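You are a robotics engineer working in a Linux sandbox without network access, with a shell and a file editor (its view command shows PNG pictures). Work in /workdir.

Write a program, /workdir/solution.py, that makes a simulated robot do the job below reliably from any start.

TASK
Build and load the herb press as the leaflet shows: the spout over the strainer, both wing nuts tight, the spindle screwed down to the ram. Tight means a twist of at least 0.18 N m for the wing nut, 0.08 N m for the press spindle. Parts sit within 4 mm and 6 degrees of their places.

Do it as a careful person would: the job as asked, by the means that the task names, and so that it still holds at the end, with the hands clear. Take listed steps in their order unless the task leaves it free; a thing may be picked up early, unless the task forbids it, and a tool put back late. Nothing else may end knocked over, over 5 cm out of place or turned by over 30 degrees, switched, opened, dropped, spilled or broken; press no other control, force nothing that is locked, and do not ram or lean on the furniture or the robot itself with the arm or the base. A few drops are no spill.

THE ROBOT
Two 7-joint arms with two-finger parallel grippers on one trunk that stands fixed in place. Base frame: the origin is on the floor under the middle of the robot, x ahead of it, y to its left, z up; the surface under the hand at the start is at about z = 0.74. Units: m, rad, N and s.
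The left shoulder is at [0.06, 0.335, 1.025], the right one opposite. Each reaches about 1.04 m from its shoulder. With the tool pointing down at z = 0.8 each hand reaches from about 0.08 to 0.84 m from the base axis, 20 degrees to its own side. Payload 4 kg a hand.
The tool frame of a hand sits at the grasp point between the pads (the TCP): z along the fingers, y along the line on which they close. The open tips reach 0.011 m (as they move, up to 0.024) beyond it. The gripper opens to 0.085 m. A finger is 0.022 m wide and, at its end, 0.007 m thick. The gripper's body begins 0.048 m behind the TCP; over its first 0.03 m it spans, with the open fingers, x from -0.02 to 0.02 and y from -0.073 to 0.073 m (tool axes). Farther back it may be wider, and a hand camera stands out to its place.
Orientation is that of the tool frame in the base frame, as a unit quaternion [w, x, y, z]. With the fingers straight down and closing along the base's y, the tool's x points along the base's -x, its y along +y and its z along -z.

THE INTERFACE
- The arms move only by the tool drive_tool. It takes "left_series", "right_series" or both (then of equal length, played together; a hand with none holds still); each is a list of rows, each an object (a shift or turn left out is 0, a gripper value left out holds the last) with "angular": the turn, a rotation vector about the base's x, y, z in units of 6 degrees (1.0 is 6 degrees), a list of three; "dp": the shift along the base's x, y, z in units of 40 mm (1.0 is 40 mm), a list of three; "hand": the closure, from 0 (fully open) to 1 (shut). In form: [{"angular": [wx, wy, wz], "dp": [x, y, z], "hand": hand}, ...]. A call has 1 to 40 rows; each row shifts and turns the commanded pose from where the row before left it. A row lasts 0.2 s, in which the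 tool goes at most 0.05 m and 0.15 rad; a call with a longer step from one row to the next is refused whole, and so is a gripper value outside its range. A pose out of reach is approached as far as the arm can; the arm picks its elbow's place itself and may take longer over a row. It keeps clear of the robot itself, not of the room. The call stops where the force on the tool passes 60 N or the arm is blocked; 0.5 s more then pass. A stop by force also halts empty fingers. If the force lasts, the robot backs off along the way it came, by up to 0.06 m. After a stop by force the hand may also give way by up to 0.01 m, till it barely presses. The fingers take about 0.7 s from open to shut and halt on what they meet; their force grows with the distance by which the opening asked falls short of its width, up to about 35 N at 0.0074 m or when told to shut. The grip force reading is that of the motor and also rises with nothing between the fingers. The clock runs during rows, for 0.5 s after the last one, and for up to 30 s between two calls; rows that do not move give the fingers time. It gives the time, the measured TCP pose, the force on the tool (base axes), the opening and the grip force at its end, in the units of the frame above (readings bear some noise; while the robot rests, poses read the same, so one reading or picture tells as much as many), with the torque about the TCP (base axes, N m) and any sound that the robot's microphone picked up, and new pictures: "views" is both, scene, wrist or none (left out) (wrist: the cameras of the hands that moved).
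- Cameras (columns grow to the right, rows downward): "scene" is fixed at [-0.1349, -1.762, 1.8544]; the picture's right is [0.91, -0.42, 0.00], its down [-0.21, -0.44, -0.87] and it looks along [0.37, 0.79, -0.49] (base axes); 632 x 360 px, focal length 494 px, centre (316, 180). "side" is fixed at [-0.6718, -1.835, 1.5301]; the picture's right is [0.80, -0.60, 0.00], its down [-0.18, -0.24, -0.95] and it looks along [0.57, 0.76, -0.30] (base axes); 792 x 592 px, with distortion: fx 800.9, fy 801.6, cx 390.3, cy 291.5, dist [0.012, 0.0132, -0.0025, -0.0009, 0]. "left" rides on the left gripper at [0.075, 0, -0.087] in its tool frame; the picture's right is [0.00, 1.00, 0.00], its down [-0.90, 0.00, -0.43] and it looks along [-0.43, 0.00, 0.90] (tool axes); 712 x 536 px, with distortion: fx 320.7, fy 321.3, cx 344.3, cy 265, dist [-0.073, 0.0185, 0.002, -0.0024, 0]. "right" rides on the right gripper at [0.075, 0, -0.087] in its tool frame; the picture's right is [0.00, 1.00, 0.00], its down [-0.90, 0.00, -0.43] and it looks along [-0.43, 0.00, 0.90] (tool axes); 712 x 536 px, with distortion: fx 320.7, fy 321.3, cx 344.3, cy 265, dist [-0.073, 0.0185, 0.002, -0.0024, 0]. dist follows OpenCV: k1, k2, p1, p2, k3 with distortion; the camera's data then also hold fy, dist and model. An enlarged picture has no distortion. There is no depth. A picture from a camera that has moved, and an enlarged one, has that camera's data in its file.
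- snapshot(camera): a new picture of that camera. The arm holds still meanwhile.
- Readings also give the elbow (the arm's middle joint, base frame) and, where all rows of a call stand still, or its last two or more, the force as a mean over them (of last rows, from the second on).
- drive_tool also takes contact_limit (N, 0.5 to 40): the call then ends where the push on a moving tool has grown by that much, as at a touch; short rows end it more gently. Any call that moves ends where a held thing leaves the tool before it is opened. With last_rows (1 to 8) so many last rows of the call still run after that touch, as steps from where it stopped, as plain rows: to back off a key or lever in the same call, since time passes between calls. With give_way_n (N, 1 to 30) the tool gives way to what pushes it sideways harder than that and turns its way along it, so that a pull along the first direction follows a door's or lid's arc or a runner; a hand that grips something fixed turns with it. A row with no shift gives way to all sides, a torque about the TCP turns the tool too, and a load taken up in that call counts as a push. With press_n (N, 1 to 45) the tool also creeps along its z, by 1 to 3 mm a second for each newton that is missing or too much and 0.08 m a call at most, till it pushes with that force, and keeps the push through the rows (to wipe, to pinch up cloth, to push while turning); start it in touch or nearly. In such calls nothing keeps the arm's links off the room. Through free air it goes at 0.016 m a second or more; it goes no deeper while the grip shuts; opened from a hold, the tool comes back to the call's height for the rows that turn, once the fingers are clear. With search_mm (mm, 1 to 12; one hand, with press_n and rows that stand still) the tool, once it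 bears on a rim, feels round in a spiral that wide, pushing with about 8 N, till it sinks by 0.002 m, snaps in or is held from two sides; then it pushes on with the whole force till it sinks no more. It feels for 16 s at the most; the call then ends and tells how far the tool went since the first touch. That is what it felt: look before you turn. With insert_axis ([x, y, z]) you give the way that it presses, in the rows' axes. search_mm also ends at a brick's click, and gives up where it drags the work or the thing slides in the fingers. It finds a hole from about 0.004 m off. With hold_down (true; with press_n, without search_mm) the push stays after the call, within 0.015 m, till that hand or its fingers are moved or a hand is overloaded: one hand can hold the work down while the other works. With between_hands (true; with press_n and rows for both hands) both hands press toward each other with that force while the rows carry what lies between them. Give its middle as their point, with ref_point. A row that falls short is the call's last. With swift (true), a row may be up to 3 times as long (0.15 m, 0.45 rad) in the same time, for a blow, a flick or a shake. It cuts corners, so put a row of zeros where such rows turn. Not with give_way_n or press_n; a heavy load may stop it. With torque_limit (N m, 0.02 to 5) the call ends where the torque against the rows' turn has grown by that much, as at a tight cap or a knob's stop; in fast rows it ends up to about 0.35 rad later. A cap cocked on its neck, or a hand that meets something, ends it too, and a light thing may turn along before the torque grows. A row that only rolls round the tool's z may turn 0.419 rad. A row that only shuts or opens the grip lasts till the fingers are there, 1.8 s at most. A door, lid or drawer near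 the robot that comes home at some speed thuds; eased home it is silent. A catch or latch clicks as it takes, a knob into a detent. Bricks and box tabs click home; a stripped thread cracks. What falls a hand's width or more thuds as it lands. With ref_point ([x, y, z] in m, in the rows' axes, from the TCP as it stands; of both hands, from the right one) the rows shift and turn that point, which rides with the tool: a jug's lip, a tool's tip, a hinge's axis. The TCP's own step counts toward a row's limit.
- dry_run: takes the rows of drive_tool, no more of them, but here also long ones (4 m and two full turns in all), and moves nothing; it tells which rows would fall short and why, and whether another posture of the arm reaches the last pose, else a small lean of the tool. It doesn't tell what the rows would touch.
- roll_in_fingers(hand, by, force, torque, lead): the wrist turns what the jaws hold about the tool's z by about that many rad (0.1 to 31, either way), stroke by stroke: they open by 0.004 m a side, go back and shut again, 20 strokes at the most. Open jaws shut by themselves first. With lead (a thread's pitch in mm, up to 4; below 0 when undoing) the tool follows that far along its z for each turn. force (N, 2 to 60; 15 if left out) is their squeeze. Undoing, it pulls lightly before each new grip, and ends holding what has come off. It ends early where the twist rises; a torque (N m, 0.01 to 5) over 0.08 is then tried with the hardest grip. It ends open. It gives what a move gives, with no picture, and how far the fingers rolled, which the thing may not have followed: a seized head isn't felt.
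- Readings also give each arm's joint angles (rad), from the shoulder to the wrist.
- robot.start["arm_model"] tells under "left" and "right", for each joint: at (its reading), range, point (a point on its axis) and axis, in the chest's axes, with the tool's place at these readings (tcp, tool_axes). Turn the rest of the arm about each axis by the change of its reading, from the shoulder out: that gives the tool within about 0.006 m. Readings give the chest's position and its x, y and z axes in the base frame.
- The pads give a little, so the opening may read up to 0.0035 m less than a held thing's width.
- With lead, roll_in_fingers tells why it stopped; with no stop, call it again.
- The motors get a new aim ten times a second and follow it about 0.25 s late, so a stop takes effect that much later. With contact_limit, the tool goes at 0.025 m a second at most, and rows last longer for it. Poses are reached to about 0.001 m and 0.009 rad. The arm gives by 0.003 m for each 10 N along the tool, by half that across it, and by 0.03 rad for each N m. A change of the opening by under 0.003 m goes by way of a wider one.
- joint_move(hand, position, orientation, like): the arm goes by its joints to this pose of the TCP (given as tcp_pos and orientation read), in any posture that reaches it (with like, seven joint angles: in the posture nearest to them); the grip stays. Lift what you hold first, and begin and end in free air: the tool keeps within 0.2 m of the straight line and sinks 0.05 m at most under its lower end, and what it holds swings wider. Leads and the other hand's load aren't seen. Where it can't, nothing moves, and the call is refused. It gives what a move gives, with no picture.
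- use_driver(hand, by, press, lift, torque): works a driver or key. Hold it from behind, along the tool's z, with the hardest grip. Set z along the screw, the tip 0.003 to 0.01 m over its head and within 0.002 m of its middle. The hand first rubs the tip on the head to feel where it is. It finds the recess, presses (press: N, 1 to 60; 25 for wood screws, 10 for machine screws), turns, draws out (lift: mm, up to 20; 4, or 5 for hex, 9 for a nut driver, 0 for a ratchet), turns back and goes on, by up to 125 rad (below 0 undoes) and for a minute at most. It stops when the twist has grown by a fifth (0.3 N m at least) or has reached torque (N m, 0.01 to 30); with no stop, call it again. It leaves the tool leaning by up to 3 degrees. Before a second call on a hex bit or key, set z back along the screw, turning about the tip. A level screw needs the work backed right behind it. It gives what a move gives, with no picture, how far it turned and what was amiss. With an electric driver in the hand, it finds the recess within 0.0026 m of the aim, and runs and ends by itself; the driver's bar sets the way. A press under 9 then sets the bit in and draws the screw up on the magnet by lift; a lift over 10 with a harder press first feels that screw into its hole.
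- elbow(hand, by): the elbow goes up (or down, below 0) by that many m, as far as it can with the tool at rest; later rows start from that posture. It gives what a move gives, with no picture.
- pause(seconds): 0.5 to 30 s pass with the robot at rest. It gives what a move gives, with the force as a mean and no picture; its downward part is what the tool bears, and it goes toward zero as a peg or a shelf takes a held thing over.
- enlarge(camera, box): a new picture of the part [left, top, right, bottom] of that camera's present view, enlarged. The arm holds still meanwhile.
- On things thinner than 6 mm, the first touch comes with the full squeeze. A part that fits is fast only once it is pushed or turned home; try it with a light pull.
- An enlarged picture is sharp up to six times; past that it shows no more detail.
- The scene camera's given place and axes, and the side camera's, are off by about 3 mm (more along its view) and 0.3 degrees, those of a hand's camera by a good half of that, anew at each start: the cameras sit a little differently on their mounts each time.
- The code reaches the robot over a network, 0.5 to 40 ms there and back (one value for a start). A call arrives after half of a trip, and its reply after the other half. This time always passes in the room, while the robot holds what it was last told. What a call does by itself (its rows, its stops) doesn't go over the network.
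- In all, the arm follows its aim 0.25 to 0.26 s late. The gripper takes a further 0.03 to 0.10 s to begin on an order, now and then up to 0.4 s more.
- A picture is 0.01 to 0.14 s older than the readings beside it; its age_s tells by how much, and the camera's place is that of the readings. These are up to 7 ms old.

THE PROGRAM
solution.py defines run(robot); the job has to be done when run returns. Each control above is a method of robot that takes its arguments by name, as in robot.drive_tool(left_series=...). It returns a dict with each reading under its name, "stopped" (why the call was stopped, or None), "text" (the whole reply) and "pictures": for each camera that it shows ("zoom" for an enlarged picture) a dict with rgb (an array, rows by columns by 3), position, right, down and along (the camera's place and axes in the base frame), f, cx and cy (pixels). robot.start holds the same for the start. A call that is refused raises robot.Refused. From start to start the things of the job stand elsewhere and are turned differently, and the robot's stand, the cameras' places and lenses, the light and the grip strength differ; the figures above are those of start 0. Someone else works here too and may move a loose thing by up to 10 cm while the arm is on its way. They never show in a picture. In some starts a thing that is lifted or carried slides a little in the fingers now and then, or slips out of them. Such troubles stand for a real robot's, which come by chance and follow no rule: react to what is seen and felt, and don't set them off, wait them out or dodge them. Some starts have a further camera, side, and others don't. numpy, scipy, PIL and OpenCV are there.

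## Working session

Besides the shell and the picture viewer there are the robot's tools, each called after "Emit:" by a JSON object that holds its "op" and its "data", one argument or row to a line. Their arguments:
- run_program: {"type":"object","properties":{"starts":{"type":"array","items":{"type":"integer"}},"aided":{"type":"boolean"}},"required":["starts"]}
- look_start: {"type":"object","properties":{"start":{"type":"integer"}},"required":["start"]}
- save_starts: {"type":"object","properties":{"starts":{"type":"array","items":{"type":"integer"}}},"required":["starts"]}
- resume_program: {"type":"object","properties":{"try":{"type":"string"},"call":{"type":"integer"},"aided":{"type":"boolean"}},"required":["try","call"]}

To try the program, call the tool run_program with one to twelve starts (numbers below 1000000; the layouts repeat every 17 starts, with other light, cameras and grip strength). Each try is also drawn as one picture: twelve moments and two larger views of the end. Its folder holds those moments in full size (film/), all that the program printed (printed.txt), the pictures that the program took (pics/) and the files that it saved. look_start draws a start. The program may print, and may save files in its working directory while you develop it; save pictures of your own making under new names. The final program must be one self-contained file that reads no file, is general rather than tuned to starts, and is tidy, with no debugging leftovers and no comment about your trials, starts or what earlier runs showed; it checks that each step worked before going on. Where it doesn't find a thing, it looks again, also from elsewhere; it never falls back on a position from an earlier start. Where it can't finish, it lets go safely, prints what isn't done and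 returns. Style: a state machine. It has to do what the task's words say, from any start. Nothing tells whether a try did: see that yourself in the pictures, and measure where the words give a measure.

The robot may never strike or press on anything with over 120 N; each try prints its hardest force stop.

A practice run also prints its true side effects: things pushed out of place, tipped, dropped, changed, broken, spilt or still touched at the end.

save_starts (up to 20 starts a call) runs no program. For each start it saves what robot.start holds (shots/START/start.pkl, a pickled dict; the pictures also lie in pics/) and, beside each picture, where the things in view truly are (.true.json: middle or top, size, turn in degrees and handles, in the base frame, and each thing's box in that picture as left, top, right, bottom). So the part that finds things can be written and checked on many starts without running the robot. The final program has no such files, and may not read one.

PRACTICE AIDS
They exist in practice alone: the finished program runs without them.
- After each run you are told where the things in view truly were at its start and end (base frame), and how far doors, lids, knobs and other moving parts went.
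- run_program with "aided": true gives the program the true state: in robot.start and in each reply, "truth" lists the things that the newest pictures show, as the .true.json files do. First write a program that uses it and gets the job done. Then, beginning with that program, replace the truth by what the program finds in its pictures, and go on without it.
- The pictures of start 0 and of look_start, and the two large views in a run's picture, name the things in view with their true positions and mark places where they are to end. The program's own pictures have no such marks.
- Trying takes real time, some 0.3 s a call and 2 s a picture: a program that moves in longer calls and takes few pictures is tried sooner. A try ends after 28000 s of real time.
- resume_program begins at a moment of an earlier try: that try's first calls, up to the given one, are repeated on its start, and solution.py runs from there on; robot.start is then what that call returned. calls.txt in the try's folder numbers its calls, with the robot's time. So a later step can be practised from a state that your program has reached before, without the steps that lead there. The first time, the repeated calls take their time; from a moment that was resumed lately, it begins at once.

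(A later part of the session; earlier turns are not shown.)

```bash
cd /workdir; cat src/30_parts.py src/40_view.py
```

```text
RING, PEDESTAL, POSTS = (0, -55), (0, 28.1), ((-80, 28.1), (80, 28.1))


def frame_shape():
    s = Shape(3).box(-110, 110, -90, 90, 0, 11.5).tube(28, 24, 11, 16.3, *RING).tube(28, 25.5, 16, 18, *RING)
    s.tube(36, 0, 11, 61, *PEDESTAL).tube(34, 0, 60, 63, *PEDESTAL)
    x, y = 109.7, 89.7
    for z in (0.7, 11):
        s.line((-x, -y, z), (x, -y, z), (x, y, z), (-x, y, z), (-x, -y, z))
    s.circle(28, 18.1, *RING).circle(24, 16.4, *RING).circle(36, 61.6, *PEDESTAL).side(36, 14, 59, *PEDESTAL)
    for x, y in POSTS:
        s.tube(13, 0, 11, 17, x, y).tube(8.9, 0, 17, 152.5, x, y).tube(4.7, 0, 152, 185.5, x, y)
        s.circle(13.05, 17.7, x, y).circle(8.95, 152.6, x, y).circle(4.25, 185.7, x, y)
        s.side(8.95, 20, 150, x, y).side(4.9, 157, 184, x, y)
        s.ring("steel", 11, 17, x, y)
    return s.ring("green", 28, 63, *PEDESTAL).border("green", 102, 82, 12).border("not green", 119, 99, 12)


def tray_shape(colour):
    s = Shape(6).box(-120, 120, -150, 150, 0, 5)
    for sign in (1, -1):
        s.box(*sorted((sign * 116, sign * 120)), -150, 150, 0, 12)
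        s.box(-120, 120, *sorted((sign * 146, sign * 150)), 0, 12)
    for x, y in ((120, 150), (116, 146)):
        s.line((-x, -y, 12), (x, -y, 12), (x, y, 12), (-x, y, 12), (-x, -y, 12))
    return s.border(colour, 107, 137, 5).border("not " + colour, 129, 159, 5)


def fitted_tray_shape():
    s = tray_shape("cream").tube(13, 0, 5, 40, 15, 95).circle(13, 40, 15, 95).circle(8, 40, 15, 95)
    for y in (-45, 45):
        s.box(60, 104, y - 4, y + 4, 5, 17)
        s.line((60, y - 4, 17), (104, y - 4, 17)).line((60, y + 4, 17), (104, y + 4, 17))
    for x in (-70, 5):
        s.tube(4, 0, 5, 13, x, -55).tube(4, 0, 5, 13, x, -110)
    return s


def leaflet_shape():
    s = Shape(6)
    for step in range(1, 16):
        s.box(-210, 210, step * 12, 190, 0, step * 16.7)
    s.line((-210, 130, 183), (-210, 0, 2), (210, 0, 2), (210, 130, 183))
    s.stripe("paper", (-200, 4, 6), (200, 4, 6)).stripe("wood", (-200, -9, 0), (200, -9, 0))
    for sign in (1, -1):
        s.stripe("paper", (sign * 203, 5, 9), (sign * 203, 50, 72))
        s.stripe("not paper", (sign * 220, 5, 0), (sign * 220, 30, 0))
    return s


def cup_shape():
    s = Shape().coated("white").tube(23, 20.8, 0, 30).tube(23, 0, 0, 3)
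    s.circle(23, 30).circle(20.8, 30).circle(22.9, 0.7).side(23, 2, 29)
    return s.ring("white", 21.9, 30).ring("grey", 12, 30).ring("not white", 30, 30)


def strainer_shape():
    s = Shape().coated("brass").tube(25, 22.5, 7.5, 18).tube(19, 0, 0, 2.4).tube(20, 17, 2, 7.5)
    s.circle(25, 18).circle(22.5, 18).circle(25, 7.8).circle(15.5, 2.4).side(25, 8, 17)
    return s.ring("brass", 23.7, 18).ring("brass", 22.3, 13).ring("grey", 5, 3).ring("not brass", 32, 18)


def pan_shape():
    s = Shape(3).coated("steel").tube(52, 49.2, 5, 24).tube(52, 0, 5, 9).tube(39, 36, 0, 5).tube(3.7, 0, 9, 18)
    s.circle(52, 23.9, start=-80, end=260).circle(49.2, 23.9, start=-82, end=262).side(52, 6, 23)
    s.circle(39, 0).circle(36, 0).circle(51.5, 5.3)
    s.box(-8.3, 8.3, -78, -50, 6, 9).stripe("grey", (0, -57, 16), (0, -77, 16))
    for sign in (1, -1):
        inner, outer = sign * 5.65, sign * 8.35
        s.box(*sorted((inner, outer)), -78, -50, 9, 23.6).stripe("grey", (sign * 7, -55, 24), (sign * 7, -77, 24))
        s.line((outer, -53, 23.6), (outer, -78, 23.6)).line((inner, -50, 23.6), (inner, -78, 23.6))
        s.line((outer, -53, 6), (outer, -78, 6))
    return s.ring("steel", 40, 12).ring("not steel", 60, 24)


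def disc_shape():
    s = Shape().coated("black").tube(25.2, 4.5, 0, 11.2)
    s.circle(25.25, 11.3).circle(25.2, 0.7).circle(4.5, 10.3).side(25.2, 1, 10)
    return s.ring("black", 21.5, 11.3).ring("black", 12, 11.3).ring("not black", 32, 11.3)


def bag_shape():
    s = Shape().coated("yellow").tube(23.3, 0, 5, 20).tube(20, 0, 0, 25)
    s.circle(24.4, 12.5).shoulder(23.8, 24.9, 7)
    return s.ring("yellow", 18, 25).ring("yellow", 7, 25).ring("not yellow", 31, 20)


def basket_shape():
    s = Shape().coated("brown").tube(29, 26.5, 0, 54.5)
    s.circle(28.8, 54.5).circle(26.5, 54.5).circle(28.5, 0).side(29.2, 2, 54)
    return s.ring("brown", 27.6, 54.5).ring("brown", 27.6, 30).ring("not brown", 36, 54.5)


def ram_shape():
    s = Shape().coated("steel").tube(25.5, 0, 0, 7).tube(11.8, 0, 7, 41.5)
    s.circle(25.4, 7.2).circle(11.6, 41.3).circle(25.5, 1.2).side(12, 10, 40).side(25.5, 1, 7)
    return s.ring("steel", 22, 7.5).ring("grey", 6, 42).ring("not steel", 32, 7.5)


def beam_shape():
    s = Shape().coated("green").box(-70, -14, -10.7, 10.7, 0, 15.7).box(14, 70, -10.7, 10.7, 0, 15.7)
    s.tube(18.8, 7.5, 0, 15.7).tube(13, 7.5, 15, 19.8).circle(12.9, 19.8).circle(7.5, 17.8).ring("brass", 11, 20)
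    for sign in (1, -1):
        s.tube(14.4, 5.7, 0, 15.7, sign * 80).circle(5.7, 15.7, sign * 80).side(14.4, 1, 15, sign * 80)
        for z in (0.3, 15.5):
            s.circle(14.4, z, sign * 80, start=90 - sign * 90 - 125, end=90 - sign * 90 + 125)
            s.circle(18.8, z, start=sign * 90 - 50, end=sign * 90 + 50)
            s.line((-69, sign * 10.8, z), (-17, sign * 10.8, z)).line((17, sign * 10.8, z), (69, sign * 10.8, z))
        s.stripe("green", (sign * 20, 0, 16), (sign * 72, 0, 16)).ring("green", 10, 16, sign * 80)
        s.stripe("not green", (-90, sign * 28, 16), (90, sign * 28, 16))
    return s


def collar_shape():
    s = Shape(1.5).coated("brass").tube(11.4, 5.5, 0, 8.8)
    s.circle(11.38, 8.8).circle(11.5, 0.2).circle(6.55, 9.1).circle(5.58, 8).circle(5.55, 1).side(11.48, 1, 8)
    return s.ring("brass", 8.5, 8.5).ring("not brass", 17, 8.5)


def nut_shape():
    s = Shape(1.5).coated("steel").tube(9.5, 5.2, 0, 10).ring("steel", 7.3, 10)
    s.circle(9.5, 9.7).circle(5.45, 9.7).circle(9.5, 0.2).circle(5.45, 0.3).side(9.5, 1, 9)
    wing = ((9.5, 1), (20, 5.2), (23.4, 14.3), (20.3, 20.3), (14.5, 19), (9.3, 11))
    for sign in (1, -1):
        for x0, x1, z0, z1 in ((9, 15, 3, 12), (14.5, 20.3, 5.2, 19.8), (20, 23, 12, 16)):
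            s.box(*sorted((sign * x0, sign * x1)), -1.9, 1.9, z0, z1)
        for y in (-1.95, 1.95):
            s.line(*((sign * x, y, z) for x, z in wing))
        s.stripe("grey", (sign * 10, 0, 11), (sign * 22, 0, 17))
        s.stripe("not steel", (-16, sign * 15, 10), (16, sign * 15, 10))
        s.stripe("not steel", (sign * 30, -8, 10), (sign * 30, 8, 10))
    return s


def spindle_shape():
    s = Shape(1.5).coated("black", 63).tube(6.6, 0, 0, 63).tube(24.8, 0, 63, 75).tube(20, 0, 75, 77)
    s.wave(25.25, 75.1, 0.6, 12).wave(25.25, 63.1, 0.6, 12).circle(6.5, 0.8).side(6.85, 2, 58)
    return s.ring("black", 21, 77).ring("black", 10, 78).ring("not black", 33, 77)


@dataclass(eq=False)
class Kind:
    """A kind of thing.

    least: the poorest match that still counts as seeing it. fold: how often it repeats in a turn about its axis
    (0: it is round). heights: how far above the table it may rest, in mm. slack: how far it may be off that, in mm
    and degrees. reversible: whether it is the same upside down.
    """
    name: str
    shape: Shape
    least: float
    fold: int = 0
    heights: tuple = (2.5,)
    slack: tuple = (3, 2)
    count: int = 1
    reversible: bool = False


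FRAME = Kind("press frame", frame_shape(), 0.17, 1, (0,), (0, 0))
TEAL_TRAY = Kind("teal tray", tray_shape("teal"), 0.25, 2, (0,), (0, 0))
CREAM_TRAY = Kind("cream tray", fitted_tray_shape(), 0.25, 1, (0,), (0, 0))
LEAFLET = Kind("leaflet", leaflet_shape(), 0.25, 1, (0,), (0, 0))
CUP = Kind("oil cup", cup_shape(), 0.33)
STRAINER = Kind("strainer", strainer_shape(), 0.25, slack=(3, 5))
PAN = Kind("drip pan", pan_shape(), 0.3, 1)
DISC = Kind("drain disc", disc_shape(), 0.3, reversible=True)
BAG = Kind("herb bag", bag_shape(), 0.2, slack=(3, 0), reversible=True)
BASKET = Kind("stave basket", basket_shape(), 0.17, reversible=True)
RAM = Kind("ram", ram_shape(), 0.22)
BEAM = Kind("beam", beam_shape(), 0.28, 2, (2.5, 13), (5, 8))
COLLAR = Kind("collar", collar_shape(), 0.25, count=2, reversible=True)
NUT = Kind("wing nut", nut_shape(), 0.17, 2, slack=(3, 8), count=2)
SPINDLE = Kind("spindle", spindle_shape(), 0.28, 12)
SUPPORTS = (FRAME, TEAL_TRAY, CREAM_TRAY)
FIXTURES = SUPPORTS + (LEAFLET,)
PARTS = (CUP, STRAINER, PAN, DISC, BAG, BASKET, RAM, BEAM, COLLAR, NUT, SPINDLE)

# Mean and spread of log(red / green), log(blue / green) and log(green), counted from the table's wood.
COLOURS = {
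    "wood": ((0, 0, -0.1), (0.03, 0.035, 0.4)),
    "cream": ((-0.09, 0.12, 0.15), (0.025, 0.03, 0.35)),
    "teal": ((-0.68, 0.26, -0.35), (0.12, 0.04, 0.35)),
    "green": ((-0.47, 0.05, -0.5), (0.08, 0.04, 0.3)),
    "black": ((-0.13, 0.25, -0.95), (0.04, 0.05, 0.22)),
    "steel": ((-0.11, 0.215, -0.2), (0.035, 0.035, 0.25)),
    "grey": ((-0.11, 0.215, -0.3), (0.045, 0.04, 0.5)),
    "white": ((-0.12, 0.21, 0.2), (0.04, 0.035, 0.28)),
    "paper": ((-0.11, 0.2, 0.25), (0.035, 0.05, 0.35)),
    "brass": ((0.08, -0.46, -0.45), (0.06, 0.13, 0.3)),
    "yellow": ((0.04, -0.36, -0.08), (0.03, 0.05, 0.22)),
    "brown": ((0.12, -0.11, -0.5), (0.045, 0.07, 0.35)),
}


# ---------------------------------------------------------------- pictures

def hue_and_level(tones):
    return np.stack([tones[..., 0] - tones[..., 1], tones[..., 2] - tones[..., 1], tones[..., 1]], -1)


def wood_tone(views):
    """The table's colour as one camera renders it."""
    grid = np.stack(np.meshgrid(np.arange(0.4, 0.8, 0.01), np.arange(-0.5, 0.5, 0.01), [TABLE]), -1).reshape(-1, 3)
    pixels = [(view, view.project(grid)) for view in views]
    tones = hue_and_level(np.vstack([v.lookup(v.tone(1), px)[v.inside(px)] for v, px in pixels]))
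    middle = np.array([0.17, -0.3, 5])
    for radius in (0.15, 0.1, 0.06, 0.04, 0.04):
        off = np.linalg.norm(tones[:, :2] - middle[:2], axis=1)
        middle = np.median(tones[off <= max(radius, np.percentile(off, 5))], axis=0)
    return middle


class View:
    """An enlarged picture from a hand's camera."""

    def __init__(self, picture, arm):
        self.arm, self.gap = arm, round(arm.gap, 4)
        self.rgb = picture["rgb"]
        self.f, self.centre = picture["f"], np.array([picture["cx"], picture["cy"]])
        axes = np.array([picture["right"], picture["down"], picture["along"]]).T
        self.nominal = Pose(picture["position"], Rotation.from_matrix(axes).as_matrix())

    @property
    def tool(self):
        return self.nominal @ self.arm.mount.inverse()

    @property
    def camera(self):
        return self.corrected(self.arm.mount_error)

    @lru_cache(64)
    def corrected(self, error):
        return self.nominal @ error

    def project(self, points):
        local = self.camera.local(points)
        return self.f * local[..., :2] / np.maximum(local[..., 2:], 1e-3) + self.centre - 0.5

    def inside(self, pixels):
        return ((pixels > 2) & (pixels < np.array(self.rgb.shape[1::-1]) - 3)).all(-1)

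    def scale(self, point):
        """Pixels per metre at this point."""
        return self.f / max(self.camera.local(point)[2], 0.02)

    def sees(self, points, shape, pose, others):
        """Which points of a shape are in the picture and not behind itself, the hand or other things."""
        shown = self.inside(self.project(points))
        eye = self.camera.p
        solids = [(shape, pose, -0.5 * MM), (gripper_shape(self.gap), self.tool, 1 * MM)]
        for other, place in others:
            way, off = eye - pose(shape.middle), place(other.middle) - pose(shape.middle)
            if np.linalg.norm(off - way * np.clip(off @ way / (way @ way), 0, 1)) < shape.radius + other.radius:
                solids.append((other, place, 0.8 * MM))
        for solid, place, grow in solids:
            shown[shown] = ~solid.blocks(place.local(points[shown]), place.local(eye), grow)
        return shown

    def edges(self, shape, pose, others, most=700):
        """The visible edge points of a shape, and the direction across each in which it is measured."""
        points, tangents = (thin(a, most) for a in shape.outline(pose.local(self.camera.p)))
        points, tangents = pose(points), tangents @ pose.R.T
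        across = np.cross(unit(points - self.camera.p), tangents)
        keep = (np.linalg.norm(across, axis=1) > 0.3) & self.sees(points, shape, pose, others)
        return points[keep], unit(across[keep])

    @staticmethod
    def lookup(image, pixels):
        pixels = pixels.astype(np.float32)
        rows = pixels.reshape(-1, pixels.shape[-2], 2)
        parts = [cv2.remap(image, rows[i:i + 30000], None, cv2.INTER_LINEAR, borderMode=cv2.BORDER_REPLICATE)
                 for i in range(0, len(rows), 30000)]
        return np.concatenate(parts).reshape(pixels.shape[:-1] + image.shape[2:])

    @staticmethod
    def blur_step(sigma):
        return 2 ** (round(2 * math.log2(max(sigma, 0.7))) / 2)

    @lru_cache(48)
    def tone(self, sigma):
        """The logarithm of the picture, blurred."""
        return cv2.GaussianBlur(np.log(self.rgb.astype(np.float32) + 12), (0, 0), sigma)

    @lru_cache(24)
    def grain(self, sigma):
        """The way that edges run at each pixel, as the cosine and sine of twice their angle; weak ones count less."""
        fine = self.blur_step(sigma / 2)
        gx, gy = (cv2.Sobel(self.tone(fine), cv2.CV_32F, dx, 1 - dx) * (2.5 * fine / 8) for dx in (1, 0))
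        xx, yy, xy = (cv2.transform(g, np.ones((1, 3))) for g in (gx * gx, gy * gy, gx * gy))
        energy = xx + yy + 0.15 ** 2
        return cv2.GaussianBlur(cv2.merge([(xx - yy) / energy, 2 * xy / energy]), (0, 0), sigma)

    def likeness(self, colour, tones):
        """How much these tones look like the colour, from 0 to 1."""
        if colour.startswith("not "):
            return 1 - self.likeness(colour[4:], tones)
        mean, spread = COLOURS[colour]
        off = (hue_and_level(tones) - (self.arm.wood + mean).astype(np.float32)) / np.float32(spread)
        return 1 / (1 + (np.einsum("...i,...i", off, off) / 4.5) ** 2)

    @lru_cache(32)
    def colour_image(self, colour):
        return self.likeness(colour, self.tone(1))

    @cached_property
    def unblocked(self):
        """The pixels that the hand's own fingers leave free."""
        mask = np.ones(self.rgb.shape[:2], np.float32)
        for box in gripper_shape(self.gap).boxes:
            corners = self.tool(np.stack(np.meshgrid(*box.T), -1).reshape(-1, 3))
            if self.camera.local(corners)[:, 2].min() > 0.02:
                hull = cv2.convexHull(self.project(corners).astype(np.int32))
                cv2.fillConvexPoly(mask, hull, 0)
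        return mask

    def onto_plane(self, image, corner, cell, size):
        """An image of this view laid out on a level grid."""
        camera = self.camera
        lens = np.array([[self.f, 0, self.centre[0] - 0.5], [0, self.f, self.centre[1] - 0.5], [0, 0, 1]])
        mapping = lens @ camera.R.T @ np.array([EY * cell, EX * cell, corner - camera.p]).T
        return cv2.warpPerspective(image, mapping, size[::-1], flags=cv2.INTER_LINEAR | cv2.WARP_INVERSE_MAP)

    def find_edges(self, points, across, reach):
        """The offset of the best edge within reach of each point, and that edge's contrast."""
        scale = self.scale(points.mean(0))
        sigma = self.blur_step(reach * scale / 8)
        reach = max(reach, 2.5 / scale)
        offsets = np.linspace(-1.2, 1.2, 33) * reach
        step = offsets[1] - offsets[0]
        profile = self.lookup(self.tone(sigma), self.project(points[:, None] + offsets[:, None] * across[:, None]))
        slope = np.linalg.norm(profile[:, 2:] - profile[:, :-2], axis=2) / (2 * step * scale) * 2.5 * sigma
        middle = slope[:, 1:-1]
        peaks = (middle >= slope[:, :-2]) & (middle > slope[:, 2:])
        merit = np.where(peaks, middle * np.exp(-(offsets[2:-2] / reach) ** 2), 0)
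        rows, best = np.arange(len(points)), merit.argmax(1)
        a, b, c = (slope[rows, best + i] for i in range(3))
        shift = np.clip(0.5 * (c - a) / np.maximum(2 * b - a - c, 1e-6), -0.5, 0.5)
        return offsets[2:-2][best] + shift * step, np.where(merit[rows, best] > 0, b, 0)

    def equations(self, points, across, reach):
        """Points, directions, offsets and weights that tie edge points to this picture."""
        if len(points) < 8:
            return points[:0], across[:0], np.zeros(0), np.zeros(0)
        offsets, contrast = self.find_edges(points, across, reach)
        noise = math.hypot(0.25 * MM, 0.7 / self.scale(points.mean(0)))
        spread = max(0.35 * reach, 0.7 * noise)
        weights = contrast ** 2 / (contrast ** 2 + 0.12 ** 2) / (1 + (offsets / spread) ** 2) ** 2
        return points, across, offsets, weights / (noise ** 2 * math.sqrt(len(points)))

    def finger_edges(self):
        outline = finger_outline(self.gap)
        points = self.tool(outline.edge_points)
        across = unit(np.cross(points - self.camera.p, outline.edge_tangents @ self.tool.R.T))
        shown = self.inside(self.project(points))
        return points[shown], across[shown]


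def freedom(shifts, turns, axes=np.eye(3)):
    """How far a pose may be off, in mm along and degrees about three axes, as a matrix of shifts and turns."""
    return np.diag(np.r_[np.multiply(shifts, MM), np.multiply(turns, DEG)] + 1e-5) @ np.kron(np.eye(2), axes.T)


def refine(shape, pose, views, others, spread, reaches=(2, 1.3, 0.8, 0.6, 0.5, 0.5), prior=None):
    """Fit a shape's pose to the edges in the views; it may be off the prior by the spread, which is a freedom."""
    prior = prior or pose
    stiffness = np.linalg.inv(spread.T @ spread)
    for reach in reaches:
        drift = np.r_[prior.p - pose.p, rotvec(prior.R @ pose.R.T)]
        normal, pull = stiffness.copy(), stiffness @ drift
        for view in views:
            points, across, offsets, weights = view.equations(*view.edges(shape, pose, others), reach * MM)
            rows = np.c_[across, np.cross(points - pose.p, across)]
            normal += rows.T @ (rows * weights[:, None])
            pull += rows.T @ (offsets * weights)
        step = np.linalg.solve(normal, pull)
        pose = pose.turned(step[3:]).shifted(step[:3])
    return pose


def calibrate(arm, shape, pose, views, others):
    """Find how an arm's camera sits on its mount, from its fingers and one thing; gives that thing's pose."""
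    spread = np.array([0.1, 0.1, 0.5 * MM, 0.05 * DEG, 0.05 * DEG, 1] + [1.5 * MM] * 3 + [0.2 * DEG] * 3)
    prior = pose
    for reach in (4, 3, 2, 1.5, 1, 0.8, 0.6, 0.6):
        error = arm.mount_error
        drift = np.r_[prior.p - pose.p, rotvec(prior.R @ pose.R.T), -error.p, -rotvec(error.R)]
        normal, pull = np.diag(spread ** -2), drift * spread ** -2
        for view in views:
            camera = view.camera
            for edges, moves in ((view.edges(shape, pose, others), 1), (view.finger_edges(), 0)):
                points, across, offsets, weights = view.equations(*edges, reach * MM)
                rows = np.c_[moves * across, moves * np.cross(points - pose.p, across),
                             -across @ camera.R, -np.cross(points - camera.p, across) @ camera.R]
                normal += rows.T @ (rows * weights[:, None])
                pull += rows.T @ (offsets * weights)
        step = np.linalg.solve(normal, pull)
        pose = pose.turned(step[3:6]).shifted(step[:3])
        arm.mount_error = error @ Pose(step[6:9], rot(step[9:]))
    return pose
```

```bash
cd /workdir; cat src/45_search.py src/50_arm.py
```

```text
# ---------------------------------------------------------------- finding things

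WHOLE_TABLE = ((0.2, -0.72), (1.05, 0.72))


def matches(shape, pose, steps, views, others, blur):
    """How well edges and colours agree with the views after each step (shift and turn), and how much is in sight."""
    pivot = pose(shape.middle)
    turns = Rotation.from_rotvec(steps[:, 3:]).as_matrix().transpose(0, 2, 1)

    def moved(points):
        return (points - pivot) @ turns + (pivot + steps[:, None, :3])

    edges, sight, patches = np.zeros(len(steps)), 1e-6, shape.patches_at(pose)
    sums, counts = dict.fromkeys(patches, 0.05), dict.fromkeys(patches, 0.1)
    for view in views:
        points, across = (thin(a, 110) for a in view.edges(shape, pose, others, 330))
        if len(points) < 8:
            continue
        weight = min(1, len(points) / min(60, len(shape.edge_points) / 2))
        pixels = view.project(moved(points))
        u, v = np.moveaxis(unit(view.project(moved(points + MM * across)) - pixels), -1, 0)
        grain = view.lookup(view.grain(view.blur_step(blur * view.scale(pivot))), pixels)
        edges += weight * (grain[..., 0] * (u * u - v * v) + grain[..., 1] * 2 * u * v).mean(1)
        sight += weight
        image = view.tone(view.blur_step(0.5 * MM * view.scale(pivot)))
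        for colour, patch in patches.items():
            shown = view.sees(patch + 2 * MM * EZ, shape, pose, others)
            if shown.any():
                tones = view.lookup(image, view.project(moved(thin(patch[shown], 36))))
                sums[colour] = sums[colour] + shown.mean() * view.likeness(colour, tones).mean(1)
                counts[colour] += shown.mean()
    colours = math.prod(sums[c] / counts[c] for c in sums) ** (1 / len(sums))
    return edges / sight, colours + 0 * edges, sight


def quality(shape, pose, views, others):
    """How surely the views show the shape at this pose, from 0 to 1, and how many views' worth of it is in sight."""
    edges, colours, sight = matches(shape, pose, np.zeros((1, 6)), views, others, 0.5 * MM)
    return max(edges[0], 0) * colours[0], sight


def agreement(shape, pose, views, others):
    """How well the shape's edges alone agree with the views."""
    return matches(shape, pose, np.zeros((1, 6)), views, others, 0.3 * MM)[0][0]


def evidence(shape, pose, views, others):
    """How much of what the views show the shape accounts for: the more edges agree, the more."""
    return sum((agreement(shape, pose, [view], others) - 0.15) * len(view.edges(shape, pose, others, 9999)[0])
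               for view in views)


def seek(shape, pose, views, others, spread, rounds=4):
    """The best match near a pose, by rounds of trials that draw together round the better ones."""
    random = np.random.default_rng(0)
    lever = np.array([1, 1, 1] + [shape.radius / 2] * 3)
    mixing, count = spread, 60 * max(1, int((np.linalg.norm(spread * lever, axis=1) > 0.5 * MM).sum()))
    for _ in range(rounds):
        steps = random.standard_normal((count, 6)) @ mixing
        steps[0] = 0
        blur = np.clip(0.4 * np.linalg.norm(mixing * lever, axis=0).max(), 0.5 * MM, 2.5 * MM)
        edges, colours, _ = matches(shape, pose, steps, views, others, blur)
        best = steps[np.argsort(-(edges + 0.5 * colours))[:count // 10]]
        step = best[:len(best) // 3].mean(0)
        values, vectors = np.linalg.eigh((best - step).T @ (best - step) / len(best) + 0.01 * spread.T @ spread)
        mixing = np.sqrt(np.maximum(values, 0))[:, None] * vectors.T
        pose = pose.turned(step[3:], pose(shape.middle)).shifted(step[:3])
    return pose


def plan_of(views, colour, corner, cell, size):
    """How much each cell of a level grid has the colour, over the views that show it."""
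    seen = np.array([view.onto_plane(view.unblocked, corner, cell, size) for view in views])
    like = np.array([view.onto_plane(view.colour_image(colour), corner, cell, size) for view in views])
    return ((like * seen).sum(0) + 0.03) / (seen.sum(0) + 0.1)


def table_outline(views):
    """The corners of the part of the table that the views show."""
    cell, corner = 5 * MM, np.array([0.15, -0.85, TABLE])
    wood = (plan_of(views, "wood", corner, cell, (200, 340)) > 0.55).astype(np.uint8)
    cells = np.argwhere(cv2.morphologyEx(wood, cv2.MORPH_OPEN, np.ones((4, 4))))
    return cv2.convexHull((corner[:2] + cells * cell).astype(np.float32))[:, 0]


def within(outline, points):
    """How far points lie inside a convex outline."""
    inward = unit(np.roll(outline, -1, 0) - outline) @ np.array([[0, 1], [-1, 0]])
    return (points[..., :2] @ inward.T - (outline * inward).sum(1)).min(-1)


def colour_hints(shape, stances, views, region, allowed):
    """Poses, among the stances shifted about the region, at which the views show the shape's colours."""
    cell = 2 * MM if shape.radius < 0.12 else 4 * MM
    margin = math.ceil((shape.radius + 0.1 * (shape.radius > 0.2) + 0.02) / cell)
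    inner = tuple(int(n) for n in np.subtract(region[1], region[0]) / cell)
    corner, size = np.array(region[0]) - margin * cell, tuple(n + 2 * margin for n in inner)

    @lru_cache(None)
    def plan(colour, level):
        return plan_of(views, colour, np.r_[corner, level * 2 * cell], cell, size)

    best, which = np.zeros(inner, np.float32), np.zeros(inner, int)
    for index, stance in enumerate(stances):
        score = 1
        for colour, patch in shape.patches.items():
            points, total = stance(thin(patch, 32)), 0
            for x, y, z in points:
                i, j = margin + round(x / cell), margin + round(y / cell)
                layer = plan(colour.removeprefix("not "), round(z / (2 * cell)))
                total = total + layer[i:i + inner[0], j:j + inner[1]]
            share = total / len(points)
            score = score * ((1 - share) ** 3 if colour.startswith("not ") else share + 0.2 * (colour == "grey"))
        which[score > best] = index
        best = np.maximum(best, score)
    floor = 0.05 * best.max()
    for _ in range(300):
        i, j = np.unravel_index(best.argmax(), inner)
        if best[i, j] <= floor:
            return
        pose = stances[which[i, j]].shifted([region[0][0] + i * cell, region[0][1] + j * cell, 0])
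        if allowed(pose):
            floor = max(floor, 0.2 * best[i, j])
            yield pose
        cv2.circle(best, (int(j), int(i)), int(0.9 * shape.radius / cell), 0, -1)


def overlap(shape, pose, others):
    """The share of a shape that lies inside the frame or a tray, or that shares its spot with some other thing."""
    points, shares = pose(shape.skin(shape.radius / 6)), [0]
    for other, place in others:
        if np.linalg.norm(place(other.middle) - pose(shape.middle)) < shape.radius + other.radius:
            bears = any(other is kind.shape for kind in SUPPORTS)
            shares.append((other.distance(place.local(points), 1 if bears else 0) <= 0).mean())
    return max(shares)


def play(kind, pose, shift, twist):
    """The freedom of a thing that rests at about this pose."""
    rise, lean = kind.slack
    if tilt_of(pose) > 12 * DEG:
        rise, lean = 3, 6
    return freedom((shift, shift, rise), (0, 0, 0)) + freedom((0, 0, 0), (lean, lean, twist * bool(kind.fold)), pose.R)


def settle(kind, hint, views, others, shift, twist):
    """The best match for a thing that rests near the hinted pose, as (quality, pose)."""
    shape, spread = kind.shape, play(kind, hint, shift, twist)
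    near = [view for view in views if view.inside(view.project(hint(shape.skin(0.02)))).mean() > 0.3]
    pose = refine(shape, seek(shape, hint, near, others, spread), near, others, spread, (1.5, 1, 0.8, 0.8))
    merit, sight = quality(shape, pose, near, others)
    return merit * min(1, sight), pose


def ground(points, others):
    """The height of the table, tray or frame plate under the points."""
    level = np.full(points.shape[:-1], TABLE)
    for shape, pose in others:
        if any(shape is kind.shape for kind in SUPPORTS):
            corner = shape.boxes[0][1]
            level[(abs(pose.local(points)[..., :2]) < corner[:2]).all(-1)] = TABLE + corner[2]
    return level


def fit_resting(kind, pose, views, others):
    """Fit a thing to the views. It lies flat on the ground, unless something props it up."""
    shape, twist = kind.shape, 5 * bool(kind.fold)
    free = refine(shape, pose, views, others, play(kind, pose, 3, twist))
    drop, ray = ground(free.p, others) - free.p[2], free(shape.middle) - views[-1].camera.p
    if abs(drop) > 8 * MM or tilt_of(free) > 10 * DEG:
        return free
    laid = refine(shape, upright(free).shifted(ray * drop / ray[2]), views, others, freedom((3, 3, 0), (0, 0, twist)))
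    propped = clearance(laid(shape.skin(3 * MM)) + 1 * MM * EZ, others, 1) < -0.3 * MM
    poorer = agreement(shape, laid, views[-1:], others) < 0.75 * agreement(shape, free, views[-1:], others)
    note("   resting", (free.p - laid.p) / MM, angle_between(free.axis, EZ) / DEG, "propped" * int(propped), "poorer" * int(poorer), agreement(shape, laid, views[-1:], others), agreement(shape, free, views[-1:], others))  # dev
    return free if propped or poorer else laid


def best_fit(shape, starts, view, others, spread):
    """The best of the fits from several starts, as (agreement, pose). Each start comes with a handicap."""
    def trial(start, handicap):
        pose = refine(shape, start, [view], others, spread, (2, 1.3, 0.8, 0.5))
        return agreement(shape, pose, [view], others) - handicap - 15 * np.linalg.norm(pose.p - start.p), pose

    return max((trial(*entry) for entry in starts), key=lambda entry: entry[0])


def fit_held(kind, expected, view, others):
    """Fit a thing that is between the fingers. It may have slid in them, and swung about the line between them."""
    tool, lean, twist = view.tool, bool(kind.slack[1]), bool(kind.fold)
    level = flat(tool.p, tool.yaw).R
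    moves = [(0, slide, tip) for slide in (0, 2, 4, 7) for tip in ((0, -5, 5, -11, 11) if lean else (0,))]
    moves += [(aside, slide, 0) for aside in (-3, 3, -6, 6) for slide in (0, 3)]
    starts = [(expected.turned(level[:, 1] * tip * DEG, tool(12 * MM * EZ)).shifted(level @ [aside, 0, -slide] * MM),
               0.02 * abs(aside) + 0.003 * slide + 0.005 * abs(tip)) for aside, slide, tip in moves]
    return best_fit(kind.shape, starts, view, others, freedom((0.6, 0.5, 1.2), (0.5 * lean, 1.2 * lean, 2 * twist), level))


def fit_seated(kind, seat, view, others, turns=(0,)):
    """Fit a thing that should be on its seat, turned by about one of these angles."""
    lean, twist = 1.5 * bool(kind.slack[1]), 4 * bool(kind.fold)
    shifts = [EX * 0] + [flat((0, 0, 0), heading * DEG)(EX * 2.2 * MM) for heading in range(0, 360, 60)]
    starts = [(seat.turned(EZ * turn * DEG).shifted(shift), 0) for shift in shifts for turn in turns]
    return best_fit(kind.shape, starts, view, others, freedom((1.2, 1.2, 1), (lean, lean, twist)))


def search(kind, views, others, table, region=WHOLE_TABLE, wanted=1):
    """The likeliest places where things of this kind stand upright or nearly so, as (quality, pose)."""
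    shape = kind.shape
    turn = 2 * math.pi / kind.fold if kind.fold else 0
    count = max(1, round(turn / np.clip(0.012 / shape.radius, 4 * DEG, 15 * DEG)))
    stances = [flat(EZ * (TABLE + z * MM), turn * i / count) for z in kind.heights for i in range(count)]

    def free(pose, rivals, rise, share):
        return kind in FIXTURES or overlap(shape, pose.shifted(rise * EZ), rivals) < share

    hints = colour_hints(shape, stances, views, region,
                         lambda pose: within(table, pose.p) > -0.01 and free(pose, others, 6 * MM, 0.6))
    found, kept = [], []
    for tried, hint in enumerate(islice(hints, 2 if kind in FIXTURES else 10 * wanted), 1):
        for pose in (hint, hint.turned(EZ * math.pi))[:1 + (kind in (FRAME, CREAM_TRAY))]:
            found.append(settle(kind, pose, views, others, 6 if kind in FIXTURES else 3, 0.6 * turn / count / DEG))
        kept = []
        for merit, pose in sorted(found, key=lambda entry: -entry[0]):
            if merit > kind.least and free(pose, others + [(shape, place) for _, place in kept], 3 * MM, 0.3):
                kept.append((merit, pose))
        if sum(merit > 1.5 * kind.least for merit, _ in kept) >= wanted and (tried > wanted or kind in FIXTURES):
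            break
    return kept[:wanted]


def relief(others, spread):
    """A function that gives, for points, the height of the highest thing within the spread of them."""
    cell, size = 5 * MM, 400

    def cells(points):
        return tuple(np.clip(np.rint(points[:, :2] / cell + [100, 200]).astype(int), 0, size - 1).T)

    heights = np.full((size, size), TABLE, np.float32)
    for shape, pose in others:
        points = pose(shape.skin(max(cell, shape.radius / 20)))
        np.maximum.at(heights, cells(points), points[:, 2])
    heights = cv2.dilate(heights, cv2.getStructuringElement(cv2.MORPH_ELLIPSE, (2 * round(spread / cell) + 1,) * 2))
    return lambda points: heights[cells(points)]


def colour_spots(kind, views, others, table, near):
    """Points on the ground or on top of things over which the views show a blob of this kind's colour.

    The plainest blobs, and those closest to one of the near points, come first.
    """
    shape, cell, (low, high) = kind.shape, 4 * MM, WHOLE_TABLE
    grid = np.stack(np.meshgrid(*map(np.arange, low, high, (cell, cell)), [0], indexing="ij"), -1)[:, :, 0]
    size, images, found, kept = np.linalg.norm(shape.coat.std(0)), [], [], []
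    for view in views:
        like, sigma = view.colour_image(shape.colour), size * view.f / (view.camera.p[2] - TABLE)
        blobs = cv2.GaussianBlur(like, (0, 0), 0.45 * sigma) - cv2.GaussianBlur(like, (0, 0), 1.1 * sigma)
        images.append(cv2.merge([np.sqrt(np.maximum(blobs, 0)) * view.unblocked, view.unblocked]))
    floors = ground(grid, others)
    tops = relief(others, 10 * MM)(grid.reshape(-1, 3)).reshape(floors.shape)
    for level in np.arange(TABLE, TABLE + 0.2, 2 * cell):
        corner = np.r_[low, level + min(0.6 * size, 0.02)]
        total = sum(view.onto_plane(image, corner, cell, floors.shape) for view, image in zip(views, images))
        blobs = (total[..., 0] / np.maximum(total[..., 1], 1.7)) ** 2
        peaks = (blobs == cv2.dilate(blobs, np.ones((5, 5)))) & (blobs > 0.015)
        for base, handicap in ((floors, 1), (tops, 0.6)):
            for i, j in np.argwhere(peaks & (abs(base - level) <= cell)):
                far = min((np.linalg.norm((grid[i, j] - point)[:2]) for point in near), default=0)
                found.append((handicap * blobs[i, j] / (1 + (far / 0.15) ** 2), np.r_[grid[i, j, :2], base[i, j]]))
    for _, spot in sorted(found, key=lambda entry: -entry[0]):
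        on_other = any(np.linalg.norm((spot - pose.p)[:2]) < 0.5 * s.radius and spot[2] < pose(s.middle)[2]
                       if s.colour else s is LEAFLET.shape and pose.local(spot)[1] > -0.005 for s, pose in others)
        known = any(np.linalg.norm(spot - other) < size + 0.01 for other in kept)
        if not on_other and not known and within(table, spot) > 0:
            kept.append(spot)
            yield spot


@lru_cache(None)
def stances(kind):
    """The poses in which a thing may lie on the origin, and the angle between their headings."""
    shape, poses = kind.shape, []
    headings = max(6, round(shape.radius / (5 * MM)))
    for tilt in np.arange(0, 91 if kind.reversible else 181, 18) * DEG:
        sides = 2 * math.ceil(6 / kind.fold * math.sin(tilt) - 0.6) if kind.fold else 0
        for side, heading in product(range(sides or 1), range(headings if sides or kind.fold or tilt % math.pi else 1)):
            turn = Rotation.from_euler("zyz", [side and 2 * math.pi * side / sides / kind.fold, tilt, 2 * math.pi * heading / headings])
            poses.append(shape.resting(turn.as_matrix()))
    lowest = min(pose(shape.middle)[2] for pose in poses)
    return [pose for pose in poses if pose(shape.middle)[2] < lowest + 24 * MM], 360 / headings


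def rests(shape, pose, others):
    """Whether a shape at this pose lies on something and takes up no other thing's room."""
    for other, place in others:
        apart = np.linalg.norm(place(other.middle) - pose(shape.middle))
        if apart < shape.radius + other.radius and other.colour and (
                apart < 0.4 * min(shape.radius, other.radius) or
                shape.distance(pose.local(place(other.skin(3 * MM)))).min() < -3 * MM):
            return False
    return abs(clearance(pose(shape.skin(3 * MM)), others, 1)) < 4 * MM


def search_fallen(kind, spot, views, others):
    """The best match for a thing that lies any way up at this spot, as (quality, pose)."""
    shape, (poses, step) = kind.shape, stances(kind)
    shift, lean = 2 + 0.12 * shape.radius / MM, min(8, 5 * MM / shape.radius / DEG)
    spread, trials = freedom((shift, shift, 1.5), (lean, lean, 0.35 * step)), []
    for pose in poses:
        pose = seek(shape, pose.shifted(spot - pose(shape.coat.mean(0)) * [1, 1, 0]), views, others, spread, 2)
        edges, colours, _ = matches(shape, pose, np.zeros((1, 6)), views, others, 1.2 * MM)
        trials.append((edges[0] + 0.5 * colours[0], pose))
    trials.sort(key=lambda entry: -entry[0])
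    fits = [settle(kind, seek(shape, pose, views, others, spread / 2), views, others, 1.5, 3) for _, pose in trials[:10]]
    note("   fallen", *["%.2f/%.0f@%.0f" % (q, evidence(shape, p, views, others), tilt_of(p) / DEG) for q, p in fits])  # dev
    fits = [(merit, pose) for merit, pose in fits if rests(shape, pose, others)]
    return max(fits, key=lambda fit: evidence(shape, fit[1], views, others), default=(0, Pose(spot)))


# ---------------------------------------------------------------- arms

OPEN = 0.085
UPPER_ARM, FOREARM, WRIST = 0.4208, 0.3143, 0.3095
NEAREST, FARTHEST, EASY_REACH = 0.28, 0.731, 0.715
LAST_ROLL = 2.4
MOST_LEAN = 60 * DEG
USUAL_POSTURE = [-0.4, 0.45, -1.0, 1.5, 0.4, 1.5, 2.5]
STILL = [{}, {}]


class Setback(Exception):
    """Something did not go as planned."""


class Arm:
    """One arm, with its gripper and its camera."""

    def __init__(self, robot, hand):
        self.robot, self.hand = robot, hand
        self.side = 1 if hand == "left" else -1
        self.shoulder = np.add(robot.start["chest position"], [0.06, 0.335 * self.side, 0])
        self.lens = robot.start["pictures"][hand]
        self.mounts, self.mount, self.mount_error, self.wood = [], None, Pose(), None
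        self.sway = np.zeros(3)
        self.read(robot.start)

    def read(self, reply):
        def reading(name):
            return np.array(reply[f"{self.hand}_{name}"])
        self.tool = Pose(reading("tcp_pos"), Rotation.from_quat(np.roll(reading("orientation"), -1)).as_matrix())
        self.gap, self.joints = float(reading("finger_gap")), reading("joint angles")
        self.force, self.moment = reading("ft_force"), reading("moment")
        self.reply = reply  # dev
        return reply["stopped"]

    def look(self, point=None, radius=0.05, box=None):
        """A picture of all that the camera sees, or of what lies within the radius of a point."""
        size = np.array(self.lens["rgb"].shape[1::-1])
        if point is not None:
            x, y, depth = (self.tool @ self.mount).local(point)
            ray = np.array([x, y]) / max(depth, 0.03)
            middle = [self.lens["cx"], self.lens["cy"]] + self.lens["f"] * ray * (1 + self.lens["dist"][0] * ray @ ray)
            half = size * np.clip(self.lens["f"] * radius / max(depth, 0.03) / size[1], 0.1, 0.5)
            middle = np.clip(middle, half, size - half)
            box = [*(middle - half), *(middle + half)]
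        reply = self.robot.enlarge(camera=self.hand, box=[int(v) for v in box or (0, 0, *size)])
        view = View(reply["pictures"]["zoom"], self)
        if len(self.mounts) < 30:
            self.mounts.append(self.tool.inverse() @ view.nominal)
            self.mount = mean_pose(self.mounts)
        self.tool = view.tool
        return view

    # What the arm can do

    def stretch(self, pose):
        """The line from the shoulder to the wrist."""
        return pose.p - WRIST * pose.axis - self.shoulder

    def wrist(self, pose):
        """About how far the wrist bends at this pose, and where the last joint stands; the elbow is up and out."""
        line = self.stretch(pose)
        length, along, aside = np.linalg.norm(line), unit(line), unit([-line[1], line[0], 0])
        cos = min((length ** 2 + FOREARM ** 2 - UPPER_ARM ** 2) / (2 * length * FOREARM), 1)
        sag = 0.877 * unit(along * along[2] - EZ) - 0.479 * self.side * aside
        x, y, z = (cos * along + math.sqrt(max(1 - cos ** 2, 0)) * sag) @ pose.R
        return math.atan2(math.hypot(x, y), z), self.side * math.atan2(-y, x)

    def roll(self, pose):
        return self.wrist(pose)[1]

    def rolled(self, point, roll):
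        """The tool pointing down at a point, with the last joint at about this angle."""
        pose = Pose(point, DOWN)
        return pose.turned(EZ * self.side * (self.roll(pose) - roll))

    def strain(self, pose):
        """How awkward a pose is for this arm; infinite where it is out of reach."""
        length, across = np.linalg.norm(self.stretch(pose)), -self.side * pose.p[1]
        if not NEAREST < length < FARTHEST or across > 0.27 or lean_of(pose) > MOST_LEAN + 3 * DEG:
            return math.inf
        bend, roll = self.wrist(pose)
        excess = np.maximum([(length - 0.65) / 0.045, (abs(roll) - 2) / 0.45, across / 0.15,
                             (bend - 1.8) / 0.06, (0.7 - bend) / 0.1], 0)
        return excess[0] ** 3 + excess[1:] @ excess[1:] if 0.3 < bend < 2 else math.inf

    def within_reach(self, pose, limit=EASY_REACH):
        """The pose, leaning as far as it must for the wrist to get there."""
        for _ in range(6):
            line = self.stretch(pose)
            excess = np.linalg.norm(line) - np.clip(np.linalg.norm(line), NEAREST, limit)
            lever = np.cross(pose.axis, unit(line))
            pose = pose.turned(lever * np.clip(excess / WRIST / max(lever @ lever, 0.1), -0.2, 0.2))
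        return pose

    def sweep(self, start, goal):
        """Poses along the line from start to goal, turning the way that the last joint allows."""
        def line(roll):
            turn = math.hypot(roll, angle_between(start.axis, goal.axis))
            count = math.ceil(max(np.linalg.norm(goal.p - start.p) / 0.04, turn / 0.13, 1))
            return [Pose(start.p + t * (goal.p - start.p),
                         swing(start.axis, start.axis + t * (goal.axis - start.axis)) @ start.R @ rot(EZ * roll * t))
                    for t in np.arange(count + 1) / count]

        left = start.R.T @ swing(goal.axis, start.axis) @ goal.R
        shortest = math.atan2(left[1, 0], left[0, 0])
        rolls = np.unwrap([self.roll(pose) for pose in line(shortest)])
        last_joint = self.joints[6] + rolls[-1] - rolls[0]
        too_far = abs(last_joint - 0.35) > math.pi and abs(shortest) > 0.3
        return line(shortest - too_far * math.copysign(2 * math.pi, last_joint * self.side))

    # Moving

    @property
    def steady(self):
        """The tool's pose without the little sway that differs from move to move."""
        return self.tool.shifted(-self.sway)

    def rows(self, poses, step=0.045, turn_step=0.145):
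        """The rows that take the tool from where it stands through the poses."""
        rows = []
        for a, b in zip([self.steady, *poses], poses):
            shift, turn = b.p - a.p, rotvec(b.R @ a.R.T)
            count = math.ceil(max(np.linalg.norm(shift) / step, np.linalg.norm(turn) / turn_step, 1))
            rows += [{"dp": (shift / count / 0.04).tolist(), "angular": (turn / count / (6 * DEG)).tolist()}] * count
        return rows

    @staticmethod
    def opening(gap):
        return {"hand": float(np.clip(1 - gap / OPEN, 0, 1))}

    def drive(self, rows, **options):
        """Play the rows; gives the reason where they were stopped."""
        for first in range(0, len(rows), 40):
            series = rows[first:first + 40]
            expected = self.steady.p + 0.04 * np.sum([row.get("dp", np.zeros(3)) for row in series], axis=0)
            stopped = self.read(self.robot.drive_tool(**{f"{self.hand}_series": series}, **options))
            off = self.tool.p - expected
            self.sway = 0.5 * off * (not stopped and np.linalg.norm(off) < 2 * MM)
            trace(self, len(rows), options)  # dev
            if stopped:
                return stopped
        return None

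    def follow(self, poses, gap=None):
        """Move through free air, and come to rest."""
        rows = self.rows(poses) + STILL
        if gap is not None:
            rows[0] = rows[0] | self.opening(gap)
        stopped = self.drive(rows)
        if stopped:
            raise Setback(f"the {self.hand} arm was stopped: {stopped}")

    def go(self, pose, within):
        """Move a short way to a pose, and correct what is left."""
        for _ in range(3):
            off = pose.p - self.steady.p
            if np.linalg.norm(off * [1, 1, 0.5]) < within and np.linalg.norm(rotvec(pose.R @ self.tool.R.T)) < 0.012:
                return
            self.follow([pose])
        if np.linalg.norm(pose.p - self.tool.p) > within + 3 * MM:
            raise Setback(f"the {self.hand} arm falls short")

    def feel(self, shift, force, step=1.5 * MM, **options):
        """Move by a shift until the tool meets this force; tells whether it did."""
        return bool(self.drive(self.rows([self.steady.shifted(shift)], step), contact_limit=force, **options))

    def pull(self, height, force):
        """Draw the tool up with this force at the most; tells whether it came."""
        start = self.tool.p[2]
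        return not self.feel(height * EZ, force, min(height / 8, 4 * MM)) and self.tool.p[2] > start + 0.4 * height

    def set_gap(self, gap):
        self.drive([self.opening(gap)])

    def spin(self, angle, step, lead=0, **options):
        """Turn the upright tool anticlockwise, rising by the lead for each turn; gives the reason for a stop."""
        count = max(1, math.ceil(abs(angle) / step))
        row = {"angular": [0, 0, angle / count / (6 * DEG)], "dp": [0, 0, angle / count / (2 * math.pi) * lead / 0.04]}
        return self.drive([row] * count + [{}], **options)

    def spin_left(self, sense):
        """How far the last joint still lets the tool turn anticlockwise (sense 1) or clockwise (sense -1)."""
        return LAST_ROLL + sense * self.side * self.joints[6]

    def straighten(self, pose):
        """Bring an arm whose shoulder or elbow is folded the other way into its usual posture."""
        if self.joints[1] < 0 or self.joints[2] > 0.5:
            orientation = np.roll(Rotation.from_matrix(pose.R).as_quat(), 1).tolist()
            with suppress(self.robot.Refused):
                self.read(self.robot.joint_move(hand=self.hand, position=pose.p.tolist(), orientation=orientation,
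                                                like=USUAL_POSTURE))
                trace(self, 0, "joint_move")  # dev
```

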